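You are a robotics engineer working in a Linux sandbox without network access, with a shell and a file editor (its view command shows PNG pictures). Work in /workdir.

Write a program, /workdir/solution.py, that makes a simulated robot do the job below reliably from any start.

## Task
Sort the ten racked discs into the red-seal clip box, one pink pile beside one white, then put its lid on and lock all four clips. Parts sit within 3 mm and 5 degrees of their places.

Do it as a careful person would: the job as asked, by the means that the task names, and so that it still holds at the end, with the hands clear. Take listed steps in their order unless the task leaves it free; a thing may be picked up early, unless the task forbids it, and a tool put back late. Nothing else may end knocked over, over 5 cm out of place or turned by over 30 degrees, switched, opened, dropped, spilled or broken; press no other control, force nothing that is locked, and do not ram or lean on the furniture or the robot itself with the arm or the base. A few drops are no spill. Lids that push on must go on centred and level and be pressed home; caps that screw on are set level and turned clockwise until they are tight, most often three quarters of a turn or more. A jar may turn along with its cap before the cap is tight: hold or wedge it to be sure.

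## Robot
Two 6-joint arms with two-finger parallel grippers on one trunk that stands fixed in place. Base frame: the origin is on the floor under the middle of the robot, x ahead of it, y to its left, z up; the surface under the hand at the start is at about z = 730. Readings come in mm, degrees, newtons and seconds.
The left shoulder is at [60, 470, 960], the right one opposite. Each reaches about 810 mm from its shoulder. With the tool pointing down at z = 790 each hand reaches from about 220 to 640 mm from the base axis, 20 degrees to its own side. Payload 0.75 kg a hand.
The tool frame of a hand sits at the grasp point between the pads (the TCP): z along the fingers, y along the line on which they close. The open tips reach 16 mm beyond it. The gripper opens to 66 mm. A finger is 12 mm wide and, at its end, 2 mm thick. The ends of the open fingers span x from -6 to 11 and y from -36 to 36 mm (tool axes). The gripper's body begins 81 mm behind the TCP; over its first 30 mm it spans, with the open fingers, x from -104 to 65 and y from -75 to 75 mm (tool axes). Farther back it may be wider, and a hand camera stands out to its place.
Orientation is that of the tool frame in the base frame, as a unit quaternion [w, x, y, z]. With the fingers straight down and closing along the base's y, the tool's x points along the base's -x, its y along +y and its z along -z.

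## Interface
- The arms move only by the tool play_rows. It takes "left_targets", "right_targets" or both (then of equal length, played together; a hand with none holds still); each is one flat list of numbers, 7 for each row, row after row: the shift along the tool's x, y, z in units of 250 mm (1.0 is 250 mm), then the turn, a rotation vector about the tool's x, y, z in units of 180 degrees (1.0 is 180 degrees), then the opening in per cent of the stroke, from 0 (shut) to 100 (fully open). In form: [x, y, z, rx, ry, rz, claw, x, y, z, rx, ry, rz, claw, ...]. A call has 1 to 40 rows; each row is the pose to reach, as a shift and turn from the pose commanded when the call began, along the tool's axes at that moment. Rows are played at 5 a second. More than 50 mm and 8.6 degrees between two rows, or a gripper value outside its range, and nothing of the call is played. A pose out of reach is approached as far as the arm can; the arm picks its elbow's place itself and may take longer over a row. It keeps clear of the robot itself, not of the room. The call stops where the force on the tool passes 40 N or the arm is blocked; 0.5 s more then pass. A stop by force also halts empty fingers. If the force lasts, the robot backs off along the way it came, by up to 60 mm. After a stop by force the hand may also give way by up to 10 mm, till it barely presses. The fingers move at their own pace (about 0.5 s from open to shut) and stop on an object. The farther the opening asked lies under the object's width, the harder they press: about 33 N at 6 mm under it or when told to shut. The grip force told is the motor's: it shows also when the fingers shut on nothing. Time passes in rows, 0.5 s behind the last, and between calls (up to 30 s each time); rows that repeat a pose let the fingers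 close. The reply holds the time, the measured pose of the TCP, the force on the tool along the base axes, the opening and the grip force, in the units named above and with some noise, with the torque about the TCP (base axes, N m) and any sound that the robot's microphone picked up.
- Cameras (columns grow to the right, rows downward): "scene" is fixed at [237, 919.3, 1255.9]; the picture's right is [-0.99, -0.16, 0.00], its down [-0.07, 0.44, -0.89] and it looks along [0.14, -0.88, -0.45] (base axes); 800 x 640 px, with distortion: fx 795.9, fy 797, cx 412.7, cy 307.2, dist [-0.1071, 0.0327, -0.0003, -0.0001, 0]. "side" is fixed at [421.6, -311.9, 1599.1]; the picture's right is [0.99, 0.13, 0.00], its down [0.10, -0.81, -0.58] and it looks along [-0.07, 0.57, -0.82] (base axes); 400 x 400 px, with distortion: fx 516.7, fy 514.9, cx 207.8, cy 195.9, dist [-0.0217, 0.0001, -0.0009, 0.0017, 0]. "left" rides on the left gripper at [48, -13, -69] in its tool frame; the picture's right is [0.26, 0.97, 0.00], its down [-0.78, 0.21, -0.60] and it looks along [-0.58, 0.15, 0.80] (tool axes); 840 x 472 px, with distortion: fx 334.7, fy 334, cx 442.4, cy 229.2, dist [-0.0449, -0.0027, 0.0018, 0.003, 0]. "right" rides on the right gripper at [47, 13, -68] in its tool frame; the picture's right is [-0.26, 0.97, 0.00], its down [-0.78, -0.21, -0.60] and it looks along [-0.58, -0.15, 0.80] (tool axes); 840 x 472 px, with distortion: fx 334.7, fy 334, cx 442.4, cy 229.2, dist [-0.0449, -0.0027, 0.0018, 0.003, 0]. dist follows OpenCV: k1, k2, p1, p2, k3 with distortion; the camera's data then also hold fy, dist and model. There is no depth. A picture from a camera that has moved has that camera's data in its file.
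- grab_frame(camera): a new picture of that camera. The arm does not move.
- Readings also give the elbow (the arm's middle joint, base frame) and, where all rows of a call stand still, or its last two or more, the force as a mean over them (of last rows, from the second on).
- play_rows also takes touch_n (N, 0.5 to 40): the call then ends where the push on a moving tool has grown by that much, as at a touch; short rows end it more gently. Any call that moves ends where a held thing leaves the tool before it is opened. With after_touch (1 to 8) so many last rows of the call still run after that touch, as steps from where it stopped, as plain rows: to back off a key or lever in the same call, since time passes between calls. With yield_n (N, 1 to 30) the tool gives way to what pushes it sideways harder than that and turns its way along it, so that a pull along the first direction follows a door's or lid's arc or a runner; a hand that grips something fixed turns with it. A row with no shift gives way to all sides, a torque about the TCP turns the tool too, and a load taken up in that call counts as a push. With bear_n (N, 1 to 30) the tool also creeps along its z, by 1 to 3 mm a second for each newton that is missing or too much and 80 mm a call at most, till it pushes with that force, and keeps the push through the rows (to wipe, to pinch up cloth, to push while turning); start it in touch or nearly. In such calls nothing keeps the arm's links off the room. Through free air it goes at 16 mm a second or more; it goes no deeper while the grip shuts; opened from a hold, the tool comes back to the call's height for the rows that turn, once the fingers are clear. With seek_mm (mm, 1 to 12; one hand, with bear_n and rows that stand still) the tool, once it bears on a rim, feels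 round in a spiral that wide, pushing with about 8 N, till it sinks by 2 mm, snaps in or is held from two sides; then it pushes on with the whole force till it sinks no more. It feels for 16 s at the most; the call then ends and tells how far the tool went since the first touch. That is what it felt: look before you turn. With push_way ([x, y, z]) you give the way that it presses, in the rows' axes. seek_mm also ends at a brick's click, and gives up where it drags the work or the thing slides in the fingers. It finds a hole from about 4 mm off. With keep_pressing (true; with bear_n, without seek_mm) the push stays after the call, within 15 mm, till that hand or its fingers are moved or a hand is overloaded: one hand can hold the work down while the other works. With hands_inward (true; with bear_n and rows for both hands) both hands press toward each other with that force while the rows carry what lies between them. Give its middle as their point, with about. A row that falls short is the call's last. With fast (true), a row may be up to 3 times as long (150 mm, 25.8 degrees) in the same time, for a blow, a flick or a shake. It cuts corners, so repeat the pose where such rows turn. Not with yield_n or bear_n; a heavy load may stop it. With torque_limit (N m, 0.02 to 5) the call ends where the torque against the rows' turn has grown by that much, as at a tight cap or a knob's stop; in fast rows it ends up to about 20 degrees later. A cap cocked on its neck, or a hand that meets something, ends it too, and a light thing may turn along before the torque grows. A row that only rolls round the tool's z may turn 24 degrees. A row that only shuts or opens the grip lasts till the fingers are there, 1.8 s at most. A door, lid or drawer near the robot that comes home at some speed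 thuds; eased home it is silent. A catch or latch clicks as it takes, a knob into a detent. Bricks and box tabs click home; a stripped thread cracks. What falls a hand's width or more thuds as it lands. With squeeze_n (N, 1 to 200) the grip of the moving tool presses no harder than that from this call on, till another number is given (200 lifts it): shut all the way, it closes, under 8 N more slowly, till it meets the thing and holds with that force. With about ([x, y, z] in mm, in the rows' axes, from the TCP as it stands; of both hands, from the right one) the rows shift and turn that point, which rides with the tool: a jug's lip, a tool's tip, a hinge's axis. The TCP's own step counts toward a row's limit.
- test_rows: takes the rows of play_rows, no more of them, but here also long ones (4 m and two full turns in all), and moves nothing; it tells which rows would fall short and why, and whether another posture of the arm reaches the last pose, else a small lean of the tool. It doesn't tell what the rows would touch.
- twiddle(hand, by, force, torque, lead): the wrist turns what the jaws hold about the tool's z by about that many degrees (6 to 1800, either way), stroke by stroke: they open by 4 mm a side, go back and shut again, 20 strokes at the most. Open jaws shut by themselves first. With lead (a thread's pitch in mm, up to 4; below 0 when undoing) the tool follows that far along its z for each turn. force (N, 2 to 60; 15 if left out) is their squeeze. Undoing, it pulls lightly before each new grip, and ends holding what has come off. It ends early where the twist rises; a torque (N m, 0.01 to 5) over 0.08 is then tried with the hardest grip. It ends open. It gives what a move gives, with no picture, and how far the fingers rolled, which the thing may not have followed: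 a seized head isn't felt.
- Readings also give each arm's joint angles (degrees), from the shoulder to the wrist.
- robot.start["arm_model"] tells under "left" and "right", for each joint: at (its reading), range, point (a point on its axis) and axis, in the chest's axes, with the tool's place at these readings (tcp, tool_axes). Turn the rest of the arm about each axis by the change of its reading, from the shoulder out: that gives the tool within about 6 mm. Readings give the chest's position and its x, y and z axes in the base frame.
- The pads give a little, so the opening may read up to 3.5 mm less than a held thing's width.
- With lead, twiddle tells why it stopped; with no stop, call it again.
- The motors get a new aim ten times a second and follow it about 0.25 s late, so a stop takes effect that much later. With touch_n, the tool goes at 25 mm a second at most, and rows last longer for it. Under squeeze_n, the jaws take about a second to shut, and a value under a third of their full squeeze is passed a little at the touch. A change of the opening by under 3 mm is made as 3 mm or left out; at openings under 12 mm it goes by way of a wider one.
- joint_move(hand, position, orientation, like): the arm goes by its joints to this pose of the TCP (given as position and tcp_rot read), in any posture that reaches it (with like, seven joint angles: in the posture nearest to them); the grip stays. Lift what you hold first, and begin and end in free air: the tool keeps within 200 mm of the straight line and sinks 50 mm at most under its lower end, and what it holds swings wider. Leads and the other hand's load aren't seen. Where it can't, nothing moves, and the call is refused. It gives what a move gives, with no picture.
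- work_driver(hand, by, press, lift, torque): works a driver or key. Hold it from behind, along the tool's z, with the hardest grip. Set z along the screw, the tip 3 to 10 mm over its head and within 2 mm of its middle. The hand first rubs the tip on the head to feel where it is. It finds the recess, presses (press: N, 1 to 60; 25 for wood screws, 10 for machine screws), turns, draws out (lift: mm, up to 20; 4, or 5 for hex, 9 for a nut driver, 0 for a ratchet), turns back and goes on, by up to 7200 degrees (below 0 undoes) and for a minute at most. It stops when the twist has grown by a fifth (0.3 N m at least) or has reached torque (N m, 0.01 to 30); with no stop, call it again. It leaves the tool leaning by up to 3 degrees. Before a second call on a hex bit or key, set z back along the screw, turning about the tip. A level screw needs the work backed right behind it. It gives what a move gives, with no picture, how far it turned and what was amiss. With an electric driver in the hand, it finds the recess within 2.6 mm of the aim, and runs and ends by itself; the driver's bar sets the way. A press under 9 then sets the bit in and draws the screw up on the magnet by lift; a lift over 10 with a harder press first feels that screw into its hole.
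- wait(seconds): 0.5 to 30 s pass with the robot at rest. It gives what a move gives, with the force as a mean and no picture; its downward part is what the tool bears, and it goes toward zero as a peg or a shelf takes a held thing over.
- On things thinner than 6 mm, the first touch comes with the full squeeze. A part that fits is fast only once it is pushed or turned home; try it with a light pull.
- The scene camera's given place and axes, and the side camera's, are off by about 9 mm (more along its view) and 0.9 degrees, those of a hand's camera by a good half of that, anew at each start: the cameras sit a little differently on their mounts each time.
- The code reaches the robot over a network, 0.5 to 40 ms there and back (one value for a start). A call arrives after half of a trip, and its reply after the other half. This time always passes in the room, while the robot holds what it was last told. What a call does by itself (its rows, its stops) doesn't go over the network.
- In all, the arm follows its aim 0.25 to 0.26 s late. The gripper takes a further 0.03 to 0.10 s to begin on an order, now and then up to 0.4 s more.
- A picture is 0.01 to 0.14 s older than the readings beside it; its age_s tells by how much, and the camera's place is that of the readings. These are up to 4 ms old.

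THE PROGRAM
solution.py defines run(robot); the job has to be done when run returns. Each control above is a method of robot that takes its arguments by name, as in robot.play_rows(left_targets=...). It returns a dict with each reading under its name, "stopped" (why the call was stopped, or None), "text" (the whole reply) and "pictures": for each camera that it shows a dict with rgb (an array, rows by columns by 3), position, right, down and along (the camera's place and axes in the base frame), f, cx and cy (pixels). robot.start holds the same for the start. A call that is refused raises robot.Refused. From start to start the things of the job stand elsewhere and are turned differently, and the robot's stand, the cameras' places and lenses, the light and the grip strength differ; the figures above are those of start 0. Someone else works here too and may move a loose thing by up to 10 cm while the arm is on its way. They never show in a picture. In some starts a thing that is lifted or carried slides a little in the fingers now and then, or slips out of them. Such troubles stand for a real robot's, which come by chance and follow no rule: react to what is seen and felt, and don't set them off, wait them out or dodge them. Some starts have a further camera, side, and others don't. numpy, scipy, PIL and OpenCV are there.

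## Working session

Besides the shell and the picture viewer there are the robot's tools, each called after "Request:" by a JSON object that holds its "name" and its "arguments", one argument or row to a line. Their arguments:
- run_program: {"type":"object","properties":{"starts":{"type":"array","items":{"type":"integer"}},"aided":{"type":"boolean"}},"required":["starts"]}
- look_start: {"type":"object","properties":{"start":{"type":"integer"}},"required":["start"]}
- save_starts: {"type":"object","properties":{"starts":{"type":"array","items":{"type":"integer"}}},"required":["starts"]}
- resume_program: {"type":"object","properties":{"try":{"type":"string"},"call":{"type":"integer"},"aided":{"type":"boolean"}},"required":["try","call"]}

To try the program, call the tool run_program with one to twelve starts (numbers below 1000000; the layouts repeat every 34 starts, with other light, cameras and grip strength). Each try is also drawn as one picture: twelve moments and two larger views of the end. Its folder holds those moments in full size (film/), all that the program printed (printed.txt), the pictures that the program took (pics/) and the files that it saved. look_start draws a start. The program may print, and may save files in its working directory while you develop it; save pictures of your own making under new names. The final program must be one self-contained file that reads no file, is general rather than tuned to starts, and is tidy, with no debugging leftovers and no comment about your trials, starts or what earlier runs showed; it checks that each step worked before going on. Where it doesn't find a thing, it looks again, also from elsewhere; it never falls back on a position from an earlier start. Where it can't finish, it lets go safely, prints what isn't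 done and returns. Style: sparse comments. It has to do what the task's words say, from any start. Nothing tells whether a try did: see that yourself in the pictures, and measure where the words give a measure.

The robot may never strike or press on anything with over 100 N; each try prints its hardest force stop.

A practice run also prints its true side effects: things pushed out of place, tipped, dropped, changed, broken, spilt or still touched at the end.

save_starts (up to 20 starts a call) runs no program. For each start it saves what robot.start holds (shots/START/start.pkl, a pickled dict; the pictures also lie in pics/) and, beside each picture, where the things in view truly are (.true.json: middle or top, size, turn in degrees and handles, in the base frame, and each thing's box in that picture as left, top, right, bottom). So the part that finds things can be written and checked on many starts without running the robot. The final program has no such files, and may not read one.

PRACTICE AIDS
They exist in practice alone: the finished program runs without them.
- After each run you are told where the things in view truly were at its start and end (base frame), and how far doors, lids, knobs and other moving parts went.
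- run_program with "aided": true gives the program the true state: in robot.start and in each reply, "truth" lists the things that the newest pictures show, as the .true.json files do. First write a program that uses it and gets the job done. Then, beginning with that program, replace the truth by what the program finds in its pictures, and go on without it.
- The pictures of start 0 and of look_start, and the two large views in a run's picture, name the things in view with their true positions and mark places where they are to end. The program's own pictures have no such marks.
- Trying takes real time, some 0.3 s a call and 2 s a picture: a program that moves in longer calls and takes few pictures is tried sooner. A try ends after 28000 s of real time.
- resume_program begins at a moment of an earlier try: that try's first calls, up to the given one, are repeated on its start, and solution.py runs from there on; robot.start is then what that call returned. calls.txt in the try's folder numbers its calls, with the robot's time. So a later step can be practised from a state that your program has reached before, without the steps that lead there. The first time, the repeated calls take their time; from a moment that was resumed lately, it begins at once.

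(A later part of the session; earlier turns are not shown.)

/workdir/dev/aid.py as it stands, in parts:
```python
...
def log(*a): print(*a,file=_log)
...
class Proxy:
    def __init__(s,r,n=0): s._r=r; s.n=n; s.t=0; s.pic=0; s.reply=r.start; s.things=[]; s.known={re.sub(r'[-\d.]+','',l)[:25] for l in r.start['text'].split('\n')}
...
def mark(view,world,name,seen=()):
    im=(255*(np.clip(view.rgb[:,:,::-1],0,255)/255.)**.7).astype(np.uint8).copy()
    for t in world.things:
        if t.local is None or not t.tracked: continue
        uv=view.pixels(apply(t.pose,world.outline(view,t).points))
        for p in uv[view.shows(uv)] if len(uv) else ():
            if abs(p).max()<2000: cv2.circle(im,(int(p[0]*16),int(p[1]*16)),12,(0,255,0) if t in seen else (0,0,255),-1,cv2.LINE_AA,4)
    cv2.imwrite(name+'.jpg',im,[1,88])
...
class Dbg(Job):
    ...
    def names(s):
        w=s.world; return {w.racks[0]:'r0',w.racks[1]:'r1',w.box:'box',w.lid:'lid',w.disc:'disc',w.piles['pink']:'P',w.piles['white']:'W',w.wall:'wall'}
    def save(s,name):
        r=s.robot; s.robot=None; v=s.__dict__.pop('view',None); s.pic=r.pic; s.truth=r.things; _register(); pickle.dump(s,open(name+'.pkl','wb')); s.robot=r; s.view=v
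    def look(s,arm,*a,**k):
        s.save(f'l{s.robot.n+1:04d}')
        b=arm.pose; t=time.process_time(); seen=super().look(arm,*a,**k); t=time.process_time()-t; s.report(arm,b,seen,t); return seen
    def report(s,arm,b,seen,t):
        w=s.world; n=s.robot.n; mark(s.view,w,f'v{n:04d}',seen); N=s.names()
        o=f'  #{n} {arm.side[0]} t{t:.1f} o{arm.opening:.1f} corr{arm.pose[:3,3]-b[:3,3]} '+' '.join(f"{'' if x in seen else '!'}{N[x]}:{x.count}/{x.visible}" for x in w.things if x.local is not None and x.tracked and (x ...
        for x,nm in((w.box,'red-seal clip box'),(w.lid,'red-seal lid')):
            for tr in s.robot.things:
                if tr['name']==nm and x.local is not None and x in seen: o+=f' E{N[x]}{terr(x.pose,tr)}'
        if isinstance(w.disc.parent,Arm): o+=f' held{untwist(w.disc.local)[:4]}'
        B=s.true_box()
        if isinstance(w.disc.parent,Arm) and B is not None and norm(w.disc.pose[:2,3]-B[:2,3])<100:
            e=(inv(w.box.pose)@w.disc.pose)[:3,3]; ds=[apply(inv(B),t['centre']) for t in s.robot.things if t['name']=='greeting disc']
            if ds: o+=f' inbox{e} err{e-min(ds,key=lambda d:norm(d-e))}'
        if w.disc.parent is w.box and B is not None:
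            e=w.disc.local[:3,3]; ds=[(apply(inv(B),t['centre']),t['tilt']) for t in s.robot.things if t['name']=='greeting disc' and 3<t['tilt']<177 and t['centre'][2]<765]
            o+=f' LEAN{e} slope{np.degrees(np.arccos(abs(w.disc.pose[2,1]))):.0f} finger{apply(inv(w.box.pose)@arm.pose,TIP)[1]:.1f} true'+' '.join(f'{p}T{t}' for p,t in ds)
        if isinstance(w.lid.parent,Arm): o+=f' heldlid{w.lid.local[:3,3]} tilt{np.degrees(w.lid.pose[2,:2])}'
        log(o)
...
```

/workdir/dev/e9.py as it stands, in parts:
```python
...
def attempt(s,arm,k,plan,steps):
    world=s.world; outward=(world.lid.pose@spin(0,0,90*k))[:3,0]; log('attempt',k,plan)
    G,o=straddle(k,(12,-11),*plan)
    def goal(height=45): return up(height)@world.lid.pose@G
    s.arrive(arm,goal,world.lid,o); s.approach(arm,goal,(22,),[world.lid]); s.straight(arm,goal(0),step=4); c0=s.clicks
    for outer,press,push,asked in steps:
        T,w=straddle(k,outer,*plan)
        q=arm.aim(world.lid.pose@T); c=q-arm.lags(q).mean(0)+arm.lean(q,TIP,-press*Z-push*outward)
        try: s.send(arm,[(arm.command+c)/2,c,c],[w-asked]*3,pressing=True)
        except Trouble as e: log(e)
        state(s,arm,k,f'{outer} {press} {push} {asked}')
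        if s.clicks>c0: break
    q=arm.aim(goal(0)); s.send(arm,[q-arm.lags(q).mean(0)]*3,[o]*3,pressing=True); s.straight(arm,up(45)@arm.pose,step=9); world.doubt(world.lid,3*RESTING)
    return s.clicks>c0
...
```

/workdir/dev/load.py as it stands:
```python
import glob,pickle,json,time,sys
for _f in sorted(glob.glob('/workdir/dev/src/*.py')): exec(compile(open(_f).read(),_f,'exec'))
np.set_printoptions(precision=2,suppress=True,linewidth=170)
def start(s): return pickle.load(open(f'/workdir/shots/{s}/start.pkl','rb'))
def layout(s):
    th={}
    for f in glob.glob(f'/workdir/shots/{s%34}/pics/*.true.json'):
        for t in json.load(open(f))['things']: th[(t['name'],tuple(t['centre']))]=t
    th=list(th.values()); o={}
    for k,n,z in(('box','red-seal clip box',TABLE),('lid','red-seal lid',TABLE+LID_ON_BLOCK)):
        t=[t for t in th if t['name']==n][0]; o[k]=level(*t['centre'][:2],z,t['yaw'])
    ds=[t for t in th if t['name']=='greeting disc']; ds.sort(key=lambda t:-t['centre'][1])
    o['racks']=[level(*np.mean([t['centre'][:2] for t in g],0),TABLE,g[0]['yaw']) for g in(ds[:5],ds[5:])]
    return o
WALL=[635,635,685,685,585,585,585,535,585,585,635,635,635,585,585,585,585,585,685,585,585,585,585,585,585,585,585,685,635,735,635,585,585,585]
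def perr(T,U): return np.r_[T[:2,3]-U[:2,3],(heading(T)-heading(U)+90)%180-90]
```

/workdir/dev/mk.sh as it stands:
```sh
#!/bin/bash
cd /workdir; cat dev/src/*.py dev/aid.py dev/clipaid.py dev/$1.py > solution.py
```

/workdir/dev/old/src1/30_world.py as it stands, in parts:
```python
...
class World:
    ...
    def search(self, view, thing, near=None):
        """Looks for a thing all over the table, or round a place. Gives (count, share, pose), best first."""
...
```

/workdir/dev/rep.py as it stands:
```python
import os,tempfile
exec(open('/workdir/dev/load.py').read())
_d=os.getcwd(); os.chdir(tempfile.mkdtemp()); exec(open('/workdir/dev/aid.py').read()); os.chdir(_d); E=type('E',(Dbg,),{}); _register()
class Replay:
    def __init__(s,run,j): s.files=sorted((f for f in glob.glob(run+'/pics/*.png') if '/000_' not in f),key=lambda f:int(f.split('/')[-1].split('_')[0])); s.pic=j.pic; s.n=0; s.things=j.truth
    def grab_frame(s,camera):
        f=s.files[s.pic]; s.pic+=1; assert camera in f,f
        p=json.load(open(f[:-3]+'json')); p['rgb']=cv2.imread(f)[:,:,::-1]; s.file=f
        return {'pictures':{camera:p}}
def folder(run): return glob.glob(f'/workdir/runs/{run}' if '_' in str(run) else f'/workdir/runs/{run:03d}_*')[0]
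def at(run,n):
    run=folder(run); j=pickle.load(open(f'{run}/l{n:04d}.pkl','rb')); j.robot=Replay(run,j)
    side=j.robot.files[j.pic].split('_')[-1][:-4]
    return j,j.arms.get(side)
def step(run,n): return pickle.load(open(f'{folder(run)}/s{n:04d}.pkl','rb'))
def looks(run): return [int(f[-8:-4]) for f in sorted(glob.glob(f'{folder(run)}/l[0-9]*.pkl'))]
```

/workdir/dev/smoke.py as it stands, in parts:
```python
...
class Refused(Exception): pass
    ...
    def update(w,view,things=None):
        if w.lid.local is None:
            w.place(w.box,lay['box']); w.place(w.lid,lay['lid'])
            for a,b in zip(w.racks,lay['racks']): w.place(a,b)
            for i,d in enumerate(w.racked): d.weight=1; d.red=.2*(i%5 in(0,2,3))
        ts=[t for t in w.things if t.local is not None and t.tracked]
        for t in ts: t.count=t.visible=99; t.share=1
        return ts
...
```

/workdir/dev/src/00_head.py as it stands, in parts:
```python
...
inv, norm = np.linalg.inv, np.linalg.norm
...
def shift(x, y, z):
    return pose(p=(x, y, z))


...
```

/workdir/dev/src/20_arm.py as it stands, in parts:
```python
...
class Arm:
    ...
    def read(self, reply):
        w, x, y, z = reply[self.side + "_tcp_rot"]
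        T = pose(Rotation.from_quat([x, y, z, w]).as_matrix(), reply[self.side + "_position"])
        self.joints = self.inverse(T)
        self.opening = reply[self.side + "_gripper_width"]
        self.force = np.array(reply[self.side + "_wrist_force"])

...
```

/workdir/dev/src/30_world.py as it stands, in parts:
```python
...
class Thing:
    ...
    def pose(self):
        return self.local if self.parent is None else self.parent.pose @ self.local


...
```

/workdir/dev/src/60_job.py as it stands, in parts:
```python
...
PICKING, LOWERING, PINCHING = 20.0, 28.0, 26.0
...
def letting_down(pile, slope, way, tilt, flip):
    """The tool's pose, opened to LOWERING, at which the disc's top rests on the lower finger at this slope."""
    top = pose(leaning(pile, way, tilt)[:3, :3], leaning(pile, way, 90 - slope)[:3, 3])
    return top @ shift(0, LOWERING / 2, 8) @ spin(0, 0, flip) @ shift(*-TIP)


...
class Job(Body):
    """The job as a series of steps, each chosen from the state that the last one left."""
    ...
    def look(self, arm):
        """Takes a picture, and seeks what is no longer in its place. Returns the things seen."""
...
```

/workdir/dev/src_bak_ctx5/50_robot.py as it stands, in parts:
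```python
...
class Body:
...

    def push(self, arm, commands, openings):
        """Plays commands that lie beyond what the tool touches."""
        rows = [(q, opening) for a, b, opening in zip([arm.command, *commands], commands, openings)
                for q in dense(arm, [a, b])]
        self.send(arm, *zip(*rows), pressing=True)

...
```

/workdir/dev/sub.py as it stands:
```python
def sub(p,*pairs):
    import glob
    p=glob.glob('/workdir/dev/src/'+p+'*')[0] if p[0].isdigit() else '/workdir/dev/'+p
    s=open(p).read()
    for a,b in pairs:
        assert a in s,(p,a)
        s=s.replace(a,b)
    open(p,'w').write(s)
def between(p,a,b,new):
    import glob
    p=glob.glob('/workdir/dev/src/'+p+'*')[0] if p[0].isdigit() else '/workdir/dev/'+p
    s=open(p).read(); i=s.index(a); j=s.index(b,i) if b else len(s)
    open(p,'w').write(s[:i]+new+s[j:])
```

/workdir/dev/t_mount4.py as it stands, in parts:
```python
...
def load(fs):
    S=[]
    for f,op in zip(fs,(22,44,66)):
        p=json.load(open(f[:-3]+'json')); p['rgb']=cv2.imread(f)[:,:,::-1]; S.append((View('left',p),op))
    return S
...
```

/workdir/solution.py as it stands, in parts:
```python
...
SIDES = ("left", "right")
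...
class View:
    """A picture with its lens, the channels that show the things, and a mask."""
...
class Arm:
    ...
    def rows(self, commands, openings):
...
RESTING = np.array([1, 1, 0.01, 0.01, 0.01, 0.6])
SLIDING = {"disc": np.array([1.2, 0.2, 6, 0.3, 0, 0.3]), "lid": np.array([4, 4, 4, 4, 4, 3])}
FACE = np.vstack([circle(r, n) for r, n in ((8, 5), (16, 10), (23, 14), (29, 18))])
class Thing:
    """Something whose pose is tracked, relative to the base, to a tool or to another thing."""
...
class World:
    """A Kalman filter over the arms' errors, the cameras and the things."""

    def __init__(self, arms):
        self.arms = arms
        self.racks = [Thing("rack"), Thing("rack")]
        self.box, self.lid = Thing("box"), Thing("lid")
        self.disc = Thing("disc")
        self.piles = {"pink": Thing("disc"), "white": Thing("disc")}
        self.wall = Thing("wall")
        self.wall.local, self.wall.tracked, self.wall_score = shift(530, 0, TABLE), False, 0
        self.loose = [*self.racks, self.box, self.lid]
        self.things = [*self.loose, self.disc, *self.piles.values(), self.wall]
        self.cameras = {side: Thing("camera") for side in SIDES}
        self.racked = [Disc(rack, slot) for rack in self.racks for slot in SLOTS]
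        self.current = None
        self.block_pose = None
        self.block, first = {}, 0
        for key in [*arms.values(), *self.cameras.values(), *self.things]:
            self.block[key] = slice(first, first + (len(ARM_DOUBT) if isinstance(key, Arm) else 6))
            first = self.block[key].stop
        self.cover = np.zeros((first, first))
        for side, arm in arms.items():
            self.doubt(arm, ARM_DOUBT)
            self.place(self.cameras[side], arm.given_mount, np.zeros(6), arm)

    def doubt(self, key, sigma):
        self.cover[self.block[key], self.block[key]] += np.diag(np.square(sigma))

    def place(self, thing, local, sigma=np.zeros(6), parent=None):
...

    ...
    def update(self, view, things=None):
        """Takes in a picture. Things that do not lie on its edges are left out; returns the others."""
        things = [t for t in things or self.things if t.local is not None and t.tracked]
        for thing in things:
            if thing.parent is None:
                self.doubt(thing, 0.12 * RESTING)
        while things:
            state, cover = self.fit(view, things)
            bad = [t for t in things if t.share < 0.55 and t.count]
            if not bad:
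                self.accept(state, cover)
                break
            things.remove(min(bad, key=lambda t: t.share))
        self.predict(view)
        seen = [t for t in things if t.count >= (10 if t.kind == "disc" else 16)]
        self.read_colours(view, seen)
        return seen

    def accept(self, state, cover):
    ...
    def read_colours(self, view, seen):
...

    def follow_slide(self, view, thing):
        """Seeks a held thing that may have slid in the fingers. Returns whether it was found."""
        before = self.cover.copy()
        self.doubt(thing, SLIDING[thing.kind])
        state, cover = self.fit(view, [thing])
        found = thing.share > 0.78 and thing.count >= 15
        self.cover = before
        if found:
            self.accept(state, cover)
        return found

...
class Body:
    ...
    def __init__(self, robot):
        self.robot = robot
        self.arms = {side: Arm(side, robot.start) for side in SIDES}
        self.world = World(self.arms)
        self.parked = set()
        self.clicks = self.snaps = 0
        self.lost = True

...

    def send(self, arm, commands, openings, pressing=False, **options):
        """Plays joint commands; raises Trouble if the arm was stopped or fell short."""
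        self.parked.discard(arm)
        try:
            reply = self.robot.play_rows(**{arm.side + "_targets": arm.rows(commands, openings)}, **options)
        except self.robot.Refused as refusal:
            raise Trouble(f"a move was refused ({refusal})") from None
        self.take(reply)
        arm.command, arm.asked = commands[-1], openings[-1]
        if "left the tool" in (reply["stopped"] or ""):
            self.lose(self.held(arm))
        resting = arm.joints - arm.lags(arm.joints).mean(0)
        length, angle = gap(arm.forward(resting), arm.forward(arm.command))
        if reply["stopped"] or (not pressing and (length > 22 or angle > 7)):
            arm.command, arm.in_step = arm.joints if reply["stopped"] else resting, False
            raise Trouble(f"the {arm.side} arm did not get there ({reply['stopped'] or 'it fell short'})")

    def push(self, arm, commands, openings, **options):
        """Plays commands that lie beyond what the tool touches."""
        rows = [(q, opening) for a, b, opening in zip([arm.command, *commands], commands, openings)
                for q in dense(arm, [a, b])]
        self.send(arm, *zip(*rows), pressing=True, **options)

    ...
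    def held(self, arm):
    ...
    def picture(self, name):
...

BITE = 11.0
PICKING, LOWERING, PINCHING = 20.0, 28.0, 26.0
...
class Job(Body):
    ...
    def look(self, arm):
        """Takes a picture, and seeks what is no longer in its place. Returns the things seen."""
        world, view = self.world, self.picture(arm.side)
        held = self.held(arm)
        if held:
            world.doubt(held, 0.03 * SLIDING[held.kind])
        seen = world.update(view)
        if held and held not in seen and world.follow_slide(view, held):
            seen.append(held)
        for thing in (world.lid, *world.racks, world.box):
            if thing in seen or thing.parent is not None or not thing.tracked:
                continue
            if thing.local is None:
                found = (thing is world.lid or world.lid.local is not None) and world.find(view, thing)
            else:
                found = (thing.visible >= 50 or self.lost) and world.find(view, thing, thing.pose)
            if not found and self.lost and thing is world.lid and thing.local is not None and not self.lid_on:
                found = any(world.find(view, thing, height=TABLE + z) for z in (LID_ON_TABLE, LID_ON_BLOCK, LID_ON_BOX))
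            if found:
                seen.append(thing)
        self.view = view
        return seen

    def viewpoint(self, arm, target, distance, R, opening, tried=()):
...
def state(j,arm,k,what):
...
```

```bash
cd /workdir; for s in 70 72 83 87 91; do echo $s; grep "LEAN\|true piles" runs/058_start$s/log.txt | python3 -c "
import sys,re
o=''
for l in sys.stdin:
    m=re.search(r'LEAN\[(.*?)\] slope(\d+) finger(\S+) true(.*)',l)
    if m:
        e=[float(x) for x in m[1].split()]; t=re.findall(r'\[(.*?)\]T',m[4]); t=[[float(x) for x in a.split()] for a in t]; t=[a for a in t if a[0]*e[0]>0]
        o+=f' y{e[1]:.1f}/{t[-1][1] if t else None} s{m[2]} f{m[3]} >'; sg=e[0]
    else:
        ds=[[float(x) for x in a.split()] for a in re.findall(r'\[(.*?)\]',l)]; ds=[d for d in ds if d[0]*sg>0]
        print('  ',o,'rest',ds[-1][:2] if ds else None); o=''
"; done
```

```text
70
    y-0.6/-0.0 s10 f2.9 > rest [-36.7, -0.0]
    y-0.1/-1.0 s10 f-0.0 > rest [-36.9, -1.0]
    y0.1/0.2 s11 f-2.4 > rest [35.7, 0.2]
    y0.9/0.0 s13 f0.4 > y0.6/0.0 s13 f-0.5 > rest [35.7, 0.2]
    y-1.8/-1.0 s9 f0.5 > y-1.8/None s6 f5.9 > rest [35.9, 1.2]
    rest [35.9, 1.2]
    y-0.7/-0.0 s11 f-0.5 > rest [-36.5, 1.0]
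    rest [-36.5, 1.0]
    y0.8/1.2 s10 f-2.3 > y-0.1/0.0 s9 f-4.0 > rest [35.9, 1.2]
    rest [35.9, 1.2]
    y0.9/2.0 s12 f-1.6 > y0.1/0.8 s11 f-3.5 > rest [-34.7, -0.4]
    rest [-34.7, -0.4]
    y0.1/1.2 s9 f-2.1 > rest [35.9, 1.2]
    rest [35.9, 1.2]
    y-2.4/-2.0 s9 f-2.9 > y-0.3/0.0 s6 f1.5 > rest [35.9, 1.2]
72
    y0.4/1.6 s10 f-0.3 > y1.3/2.1 s10 f-1.8 > y-0.3/0.3 s10 f-4.9 > rest [35.7, 1.6]
    y2.1/0.3 s9 f0.8 > y-0.0/-1.0 s8 f-3.2 > rest [36.3, -2.0]
    y-1.7/-0.6 s11 f-0.4 > y-0.3/0.4 s11 f2.2 > rest [-36.2, 0.4]
    y1.5/1.5 s10 f2.3 > y0.8/1.0 s10 f0.7 > y0.5/1.0 s11 f0.2 > rest [-35.4, 1.5]
83
    y-0.6/None s5 f-0.2 > rest [36.0, -2.0]
    y-0.5/0.0 s10 f-0.0 > rest [-36.0, 0.0]
    y-0.6/0.0 s10 f-0.7 > rest [-35.0, 0.0]
    y-0.8/0.0 s13 f2.9 > y0.1/1.0 s13 f4.5 > rest [-36.0, 1.0]
    y-0.8/0.0 s11 f0.6 > y0.1/1.0 s9 f2.5 > rest [-36.0, 1.0]
    y-0.4/0.0 s12 f-0.6 > rest [36.0, 0.0]
    y-1.3/-1.0 s9 f0.1 > y0.4/0.0 s8 f3.3 > rest [36.0, 0.0]
    y-2.9/-3.0 s11 f0.0 > y-0.2/0.0 s11 f5.4 > rest [36.0, -1.0]
    y4.3/4.0 s8 f3.3 > y0.2/0.0 s6 f-5.2 > rest [36.0, 0.0]
    y0.4/None s5 f1.1 > rest [36.0, 0.0]
87
    y0.5/0.4 s7 f0.1 > rest [35.2, 0.3]
    y-2.1/None s6 f1.6 > y-2.1/None s6 f6.9 > rest [36.5, -1.6]
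    y0.2/-0.4 s11 f1.6 > rest [-35.1, -1.3]
    y-0.5/-1.3 s10 f-2.1 > rest [-36.0, -2.4]
    y-1.5/-1.3 s10 f0.1 > y0.3/0.6 s8 f3.6 > rest [-35.1, -1.3]
    y-0.4/None s4 f0.3 > rest [-35.2, -0.3]
    y0.8/1.5 s12 f3.4 > y-0.3/0.4 s12 f2.8 > rest [36.2, 0.4]
    y0.3/None s10 f1.5 > rest [35.5, -1.7]
    y1.4/0.4 s10 f-1.1 > y-1.0/-0.7 s9 f-5.1 > y0.2/0.4 s9 f-2.7 > rest [35.1, 1.3]
    y1.2/None s12 f-1.5 > y1.2/None s11 f-6.1 > rest [35.1, 1.3]
91
    y1.4/None s6 f-0.8 > y1.1/None s6 f-5.0 > rest [36.1, 1.6]
    y1.9/1.6 s10 f-0.1 > y0.4/None s9 f-4.4 > rest [35.4, 0.4]
    y1.7/1.6 s11 f-0.8 > y0.5/1.6 s11 f-4.6 > rest [35.8, 2.6]
    y0.2/0.3 s13 f1.7 > rest [-36.4, -0.7]
    y0.5/0.9 s13 f0.7 > rest [-35.7, 1.2]
    y2.1/-1.0 s12 f1.2 > y-0.7/-2.9 s11 f-2.2 > y-0.5/-2.0 s11 f-1.2 > rest [-35.6, -2.9]
    y0.3/1.2 s9 f2.1 > rest [-35.7, 1.2]
    y0.4/1.0 s10 f0.1 > rest [36.4, 0.0]
    y1.6/2.2 s9 f-1.9 > y0.8/1.0 s8 f-3.6 > y0.6/1.0 s7 f-3.9 > rest [35.8, 2.0]
    y1.0/2.2 s11 f0.1 > y-0.6/0.0 s10 f-3.2 > rest [36.4, 0.0]
```

```bash
cd /workdir; cat > /tmp/p.py <<'EOF'
exec(open('/workdir/dev/sub.py').read())
sub('60',('return top @ shift(0, LOWERING / 2, 8)','return top @ shift(0, LOWERING / 2 + 1, 8)'))
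EOF
python3 /tmp/p.py; cat > dev/t_slip.py <<'EOF'
exec(open('/workdir/dev/rep.py').read())
import re,copy
def fix(j):
    for t in j.world.things: t.__dict__.setdefault('misses',0)
res={}
slips=[(0,0,0),(0,0,3),(0,0,6),(0,0,10),(0,0,15),(4,0,0),(-4,0,0),(4,0,8),(-4,0,8)]
for run in sys.argv[1:]:
    ns=[int(n) for n in re.findall(r'\n  #(\d+) [lr] .*inbox',open(f'/workdir/runs/{run}/log.txt').read())]
    for n in ns[::4]:
        base=None
        for s in slips:
            j,a=at(run,n); fix(j); w=j.world; w.disc.local=shift(*-np.array(s,float))@w.disc.local
            seen=Job.look(j,a); p=(inv(w.box.pose)@w.disc.pose)[:3,3]; p=w.disc.local[:3,3]
            if base is None: base=p
            res.setdefault(s,[]).append((*(p-base),w.disc in seen,w.disc.share))
for s,r in res.items():
    r=np.array(r); print(s,len(r),'err x,y,z rms',np.sqrt((r[:,:3]**2).mean(0)),'z errs',np.sort(r[:,2])[::max(1,len(r)//8)],'seen',r[:,3].mean().round(2),'share',np.percentile(r[:,4],[5,25,50]).round(2))
EOF
time python3 dev/t_slip.py 058_start70 058_start83 058_start87 058_start91
```

```text
(0, 0, 0) 32 err x,y,z rms [0. 0. 0.] z errs [0. 0. 0. 0. 0. 0. 0. 0.] seen 0.97 share [0.6 0.8 1. ]
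(0, 0, 3) 32 err x,y,z rms [0.1 0.1 2.9] z errs [-3.  -3.  -3.  -2.9 -2.9 -2.9 -2.9 -2.8] seen 0.97 share [0.7 0.9 0.9]
(0, 0, 6) 32 err x,y,z rms [0.1 0.2 5.7] z errs [-6.  -6.  -5.9 -5.9 -5.8 -5.8 -5.7 -5.7] seen 0.97 share [0.7 0.9 0.9]
(0, 0, 10) 32 err x,y,z rms [0.2 0.3 9.7] z errs [-10.   -9.9  -9.9  -9.8  -9.7  -9.7  -9.6  -9.6] seen 0.94 share [0.7 0.9 1. ]
(0, 0, 15) 32 err x,y,z rms [ 0.2  0.3 14.1] z errs [-15.  -14.9 -14.9 -14.8 -14.7 -14.6 -14.5 -14.4] seen 0.94 share [0.6 0.7 0.8]
(4, 0, 0) 32 err x,y,z rms [3.7 0.1 1. ] z errs [-0.1 -0.  -0.   0.   0.   0.1  0.1  0.4] seen 0.91 share [0.5 0.7 0.9]
(-4, 0, 0) 32 err x,y,z rms [3.9 0.1 1. ] z errs [-0.6 -0.   0.   0.   0.   0.   0.   0.1] seen 0.88 share [0.4 0.7 0.8]
(4, 0, 8) 32 err x,y,z rms [3.6 0.1 7.6] z errs [-8.  -8.  -7.9 -7.9 -7.8 -7.8 -7.7 -7.7] seen 0.88 share [0.5 0.7 0.8]
(-4, 0, 8) 32 err x,y,z rms [3.5 0.2 6.8] z errs [-8.  -8.  -8.  -7.9 -7.9 -7.7 -2.4 -1.8] seen 0.88 share [0.6 0.7 0.8]
real	0m30.821s
user	0m59.296s
sys	0m1.406s
```

```bash
cd /workdir; cat > dev/t_slip2.py <<'EOF'
import re,glob,numpy as np
tot=0; starts=set()
for f in sorted(glob.glob('/workdir/runs/*/log.txt')):
    t=open(f).read(); n=0
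    for blk in t.split('== ')[1:]:
        m=re.findall(r'#(\d+) [lr] .*held\[(.*?)\] inbox\[.*?\] err\[(.*?)\]',blk)
        if not m: continue
        n+=1; e=np.array([[float(x) for x in a[2].split()] for a in m])
        if abs(e).max()>3.2 and abs(e).max()<30: print(f.split('/')[-2],m[0][0],[a[2] for a in m],m[-1][1])
    if n: tot+=n; starts.add(f.split('start')[-1].split('/')[0])
print(tot,len(starts),sorted(starts,key=int))
EOF
python3 dev/t_slip2.py | cut -c1-170 | tail -30; python3 - <<'EOF'
exec(open('/workdir/dev/rep.py').read())
for n in (293,297,304,306,308):
    j,a=at('058_start78',n+0); w=j.world
    j2=pickle.load(open(f'/workdir/runs/058_start78/l{[m for m in looks("058_start78") if m>n][0]:04d}.pkl','rb'))
    p=j2.world.disc.pose[:3,3] if False else w.disc.pose[:3,3]
    ds=[t for t in j2.truth if t['name']=='greeting disc']; d=min(ds,key=lambda t:norm(t['centre']-p))
    print(n,p,d['centre'],d['tilt'],d['yaw'],'in tool',(inv(a.pose)[:3,:3]@(d['centre']-p)),a.opening)
EOF
```

```text
017_start8 128 ['-0.3 -0.9  0.6', '  0.  -11.2   0.7', ' -0.7 -13.7   0.9'] -1.5  0.1 13.1 -0. 
017_start8 147 ['-0.2 -0.   0.2', '-2.2 -1.3  0.5', '  3.5 -13.1  -0.4'] -1.5  0.1 13.1 -0. 
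018_start1 60 [' 1.  -0.3  5.6', ' 1.5 -0.   5.6', '-3.  -1.5  5.8']  5.2  1.  36.2 -1. 
018_start1 160 [' 2.3  2.8 -0.4', ' 1.3  1.9 -0.5', '-0.   0.3  4.5']  2.9  0.9 33.6 -1.2
018_start1 285 [' 0.3  0.2 -1. ', ' 2.2 -0.9 -3.5', ' 2.7 -0.5 -3.4']  1.8 -0.1 44.5  0.3
018_start1 318 [' 4.   0.3 10.2', ' 4.3  0.  10.3', '-3.6 -1.5 10.4']  2.5  0.5 30.9 -0.9
018_start1 331 [' 3.7  1.7 10.3', '3.8 1.4 9.5']  2.9  0.5 31.2 -0.9
018_start1 342 [' 2.3 -0.3  9.6', ' 2.9 -0.7  9.5']  3.   0.5 31.5 -0.9
018_start1 353 ['2.5 0.6 9.9', '2.6 0.5 9.5']  2.9  0.6 32.1 -1. 
018_start1 363 ['3.3 1.8 8.1', '2.7 1.1 8.1']  2.6  0.6 32.3 -0.9
018_start1 372 ['2.  1.8 8.4', '2.3 1.2 8.3']  3.1  0.6 32.1 -0.9
018_start1 382 ['-1.3  2.1  8. ', '-0.3  2.4  7.8', '1.8 0.7 8.2', '2.1 0.3 8.1', '-9.1 -3.   7.1']  3.4  0.7 32.3 -1. 
018_start18 115 ['-0.2 -0.1  0.5', ' 1.8 -1.9 -4. ', ' 1.9 -0.9 -4. ']  0.2  0.1 44.6 -0.6
042_start19 106 ['-4.4 -1.5 12.6', '-3.9 -1.2 12.6']  5.   0.9 28.3  0. 
042_start19 116 ['-4.  -0.9 11.1', ' 2.5 -1.1 11.6']  4.9  1.  28.8 -0.3
042_start19 127 ['-3.9 -0.5 11.2', ' 7.  -1.7 11. ']  4.9  1.1 29.2 -0.4
042_start19 136 ['-3.4 -1.1 10.3', ' 4.8 -0.7 10.2', ' 2.5 -1.1  9.1']  5.   1.1 29.4 -0.4
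042_start19 392 [' 0.7 -9.1 -5.1', ' 0.8 -9.9 -5.2', '-6.4 -5.1 -5.2', ' 7.3 -5.7 -5.8', '-7.4  3.2 -5.7']  1.2 -0.4 41.3  0.4
042_start19 414 ['-8.4 -3.  -5.6', '-8.7  0.6 -4.8']  1.3 -0.4 41.5  0.3
042_start19 444 ['  1.6 -10.1  -5.8', ' 0.8 -9.9 -5.1', '-6.5 -6.4 -5.3', ' 7.6 -5.3 -6.6', ' 1.5 -9.4 -6.3']  1.3 -0.4 41.8  0.2
042_start19 456 ['  2.  -18.2 -14.1', ' -7.5 -16.8 -13.4', '  7.6 -15.1 -15.4', '-16.1  -2.3 -13.8', ' 14.3  -3.  -16.8']  1.3 -0.4 41.8  0.2
050_start50 172 ['-0.4 -1.4 -4.5', '-0.3 -1.2 -4.1', '-0.9 -1.3 -3.8']  2.3 -0.  44.6 -0.6
058_start78 306 ['-4.2  5.2 10.4', '-3.3  5.4 11.3', '-0.2  3.7  1.7']  8.9  2.  48.6 -0.6
058_start78 315 ['-2.7  0.9  9.4', '-2.4  0.6  9.4', '2.2 0.4 8.7'] 11.4  2.3 40.4 -1.3
058_start78 324 ['-2.2  0.1  8. ', '-2.   0.4  7.1', '2.  0.5 6.9'] 11.6  2.6 42.4 -1.4
058_start87 204 [' 0.1 -0.4 -0.5', ' 1.2 -0.1  5. ', '2.  0.7 4.4', '2.5 0.6 3.8', '1.1 0.6 3.1']  4.5  0.8 35.2 -0.5
317 27 ['0', '1', '2', '3', '4', '7', '8', '9', '11', '14', '18', '19', '21', '26', '29', '44', '45', '46', '49', '50', '53', '70', '72', '78', '83', '87', '91']
293 [461.2 -70.2 774.8] [458.0, -73.0, 775.0] 90 -87.0 in tool [-2.2 -3.3  1.5] 20.7
297 [460.5 -70.7 774.7] [458.0, -73.0, 775.0] 90 -87.0 in tool [-1.9 -2.6  1.1] 20.7
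304 [451.6 -73.9 847.6] [454.0, -74.0, 836.0] 101 -87.0 in tool [7.5 0.5 9.2] 0.3
306 [329.6 209.4 846.1] [323.0, 218.0, 836.0] 66 -109.0 in tool [ 8.3 -1.9 12.2] 0.3
308 [321.6 211.9 791. ] [316.0, 219.0, 780.0] 66 -109.0 in tool [ 6.8 -0.6 12.6] 0.3
```

```bash
cd /workdir; ls runs/058_start91/film; python3 - <<'EOF'
import cv2,glob
print([cv2.imread(f).shape for f in sorted(glob.glob('/workdir/runs/058_start91/film/*.png'))][:3])
EOF
```

```text
00_0s.png
01_27s.png
02_70s.png
03_95s.png
04_121s.png
05_158s.png
06_223s.png
07_281s.png
08_352s.png
09_440s.png
10_614s.png
11_685s.png
[(400, 640, 3), (400, 640, 3), (400, 640, 3)]
```

View /workdir/runs/058_start91/film.png

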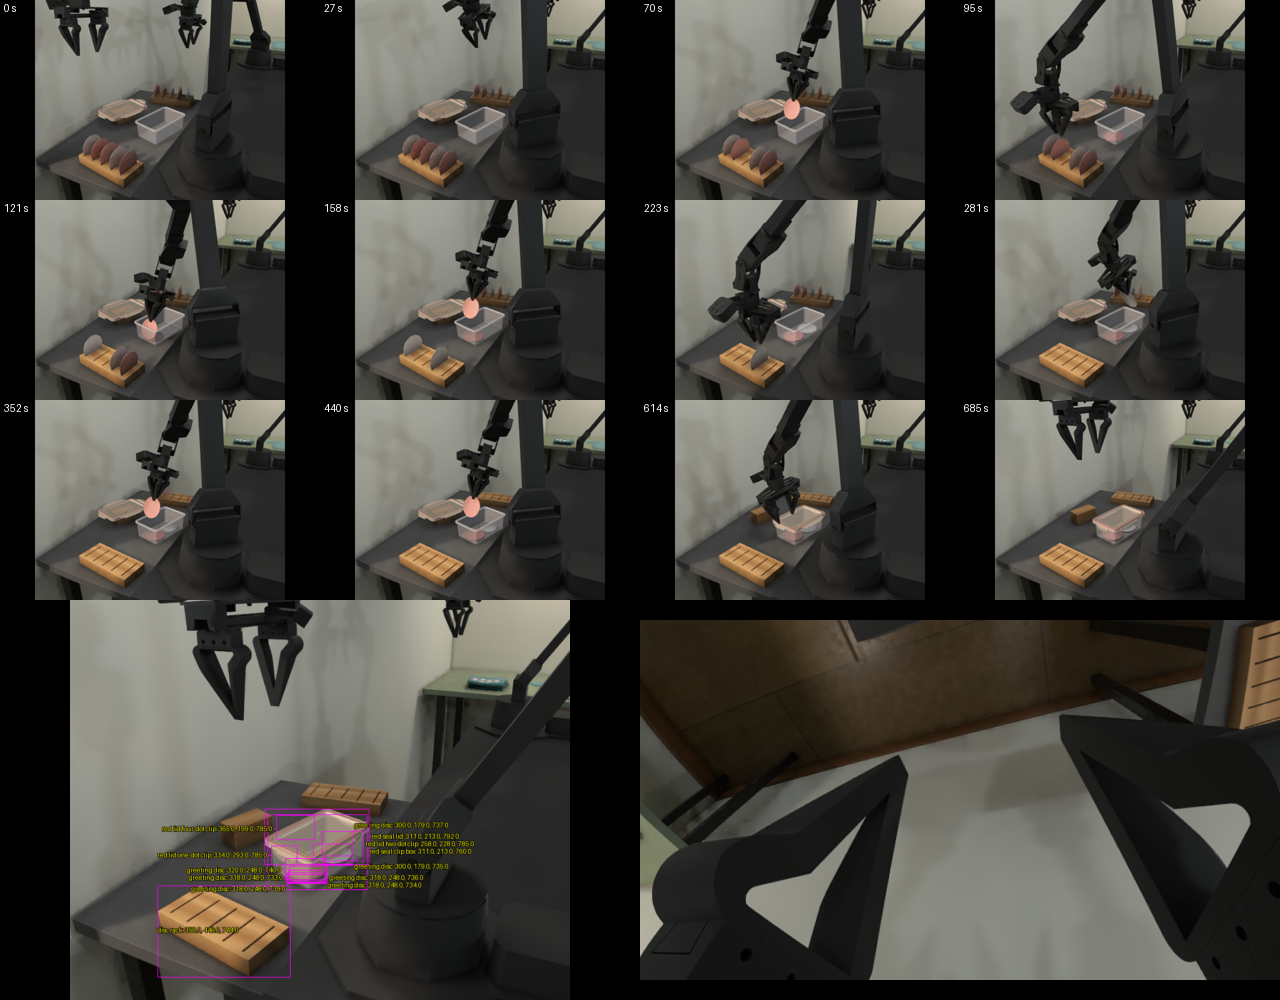

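```bash
cd /workdir; cp -r dev/src dev/src_bak_ctx8; cat > /tmp/p.py <<'EOF'
exec(open('/workdir/dev/sub.py').read())
sub('30',('''    def __init__(self, arms):
        self.arms = arms
''','''    def __init__(self, arms, scene):
        self.arms = arms
'''),
('''{side: Thing("camera") for side in SIDES}''','''{name: Thing("camera") for name in (*SIDES, "scene")}'''),
('''            self.place(self.cameras[side], arm.given_mount, np.zeros(6), arm)
''','''            self.place(self.cameras[side], arm.given_mount, np.zeros(6), arm)
        self.place(self.cameras["scene"], scene.given, (7, 7, 14, 0.8, 0.8, 0.8))
'''),
('''        seen = [t for t in things if t.count >= (10 if t.kind == "disc" else 16)]
        self.read_colours(view, seen)
        return seen
''','''        return [t for t in things if t.count >= (10 if t.kind == "disc" else 16)]
'''),
('''SLIDING = {"disc": np.array([1.2, 0.2, 6, 0.3, 0, 0.3]),''','''SLIDING = {"disc": np.array([5, 0.2, 7, 0.3, 0, 0.3]),'''),
('''    def follow_slide(self, view, thing):
        """Seeks a held thing that may have slid in the fingers. Returns whether it was found."""''',
'''    def follow_slide(self, view, thing, least=0.0):
        """Seeks a held thing that may have slid in the fingers, by least or more. Returns whether it was found."""'''),
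('''        found = thing.share > 0.78 and thing.count >= 15
''','''        found = thing.share > 0.78 and thing.count >= 15 and norm(state[self.block[thing]][:3]) >= least
'''))
sub('50',('World(self.arms)','World(self.arms, View("scene", robot.start["pictures"]["scene"]))'),
('pressing=False, **options):','pressing=False):'),('arm.rows(commands, openings)}, **options)','arm.rows(commands, openings)})'),
('def push(self, arm, commands, openings, **options):','def push(self, arm, commands, openings):'),('pressing=True, **options)','pressing=True)'))
sub('60',('BITE = 11.0','BITE = 18.0'),
('''        held = self.held(arm)
        if held:
            world.doubt(held, 0.03 * SLIDING[held.kind])
        seen = world.update(view)
        if held and held not in seen and world.follow_slide(view, held):
            seen.append(held)
''','''        held = self.held(arm)
        if held:
            world.doubt(held, 0.03 * SLIDING[held.kind])
        seen = world.update(view)
        if held is world.lid and held not in seen and world.follow_slide(view, held):
            seen.append(held)
        if held is world.disc and world.box in seen:
            self.watch_disc()
'''),
('''        self.view = view
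        return seen
''','''        world.read_colours(view, seen)
        self.view = view
        return seen

    def watch_disc(self):
        """The hand sees its disc edge on, so it takes the scene camera to show a slide in the fingers."""
        world, view = self.world, self.picture("scene")
        if len(world.update(view, world.loose)) >= 2:
            world.follow_slide(view, world.disc, least=3.5)
'''))
sub('aid.py',('''    def report(s,arm,b,seen,t):''','''    def watch_disc(s):
        w=s.world; n=s.robot.n+1; s.save(f'w{n:04d}'); th=s.robot.things; b=w.disc.local.copy(); pic=Job.picture; vs=[]
        def p(name): vs.append(pic(s,name)); return vs[-1]
        s.picture=p; super().watch_disc(); del s.picture
        mark(vs[0],w,f'w{n:04d}',[t for t in w.things if t.share>.55]); s.robot.things=th
        log(f'  scene#{n}',' '.join(f'{s.names()[x]}:{x.count}/{x.visible}' for x in [*w.loose,w.disc]),'slide',w.disc.local[:3,3]-b[:3,3])
    def report(s,arm,b,seen,t):'''),
('''        b=arm.pose; t=time.process_time(); seen=''','''        s.ln=s.robot.n+1; b=arm.pose; t=time.process_time(); seen='''),
('''w=s.world; n=s.robot.n; mark(s.view''','''w=s.world; n=s.ln; mark(s.view'''),
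('''r=s.robot; s.robot=None; v=s.__dict__.pop('view',None);''','''r=s.robot; s.robot=None; v=s.__dict__.pop('view',None);'''))
EOF
python3 /tmp/p.py; grep -n "read_colours\|follow_slide\|World(" dev/src/*.py dev/smoke.py; cat dev/src/*.py > solution.py; time (python3 dev/smoke.py 0 2 4 7 11 15 2>&1 | tail -12 & python3 dev/smoke.py 19 21 26 29 32 10 2>&1 | tail -12; wait)
```

```text
dev/src/30_world.py:199:    def read_colours(self, view, seen):
dev/src/30_world.py:215:    def follow_slide(self, view, thing, least=0.0):
dev/src/50_robot.py:11:        self.world = World(self.arms, View("scene", robot.start["pictures"]["scene"]))
dev/src/60_job.py:181:        if held is world.lid and held not in seen and world.follow_slide(view, held):
dev/src/60_job.py:190:        world.read_colours(view, seen)
dev/src/60_job.py:198:            world.follow_slide(view, world.disc, least=3.5)
0 calls 411 t=444 cpu=14 {'pink': 6, 'white': 4} True [] []
2 calls 489 t=595 cpu=19 {'pink': 6, 'white': 4} True [] []
4 calls 429 t=472 cpu=10 {'pink': 6, 'white': 4} True [] []
7 calls 415 t=476 cpu=15 {'pink': 6, 'white': 4} True [] [array([-16.,   0.])]
11 calls 424 t=479 cpu=18 {'pink': 6, 'white': 4} True [] [array([-34.,   0.])]
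15 calls 413 t=433 cpu=12 {'pink': 6, 'white': 4} True [] []
19 calls 428 t=480 cpu=15 {'pink': 5, 'white': 5} True [] [array([9., 0.]), array([16.,  0.])]
21 calls 425 t=480 cpu=18 {'pink': 6, 'white': 4} True [] []
26 calls 425 t=478 cpu=10 {'pink': 6, 'white': 4} True [] [array([-16.,   0.])]
29 calls 487 t=595 cpu=15 {'pink': 6, 'white': 4} True [] []
32 calls 421 t=461 cpu=18 {'pink': 6, 'white': 4} True [] []
10 calls 403 t=420 cpu=12 {'pink': 6, 'white': 4} True [] []
real	1m29.484s
user	2m55.074s
sys	0m0.364s
```

```bash
cd /workdir; dev/mk.sh full; cat dev/full.py; python3 dev/smoke.py 3 2>&1 | tail -3
```

```text
def run(robot):
    guarded(Dbg(Proxy(robot)).work)
3 calls 423 t=474 cpu=7 {'pink': 6, 'white': 4} True [] []
```

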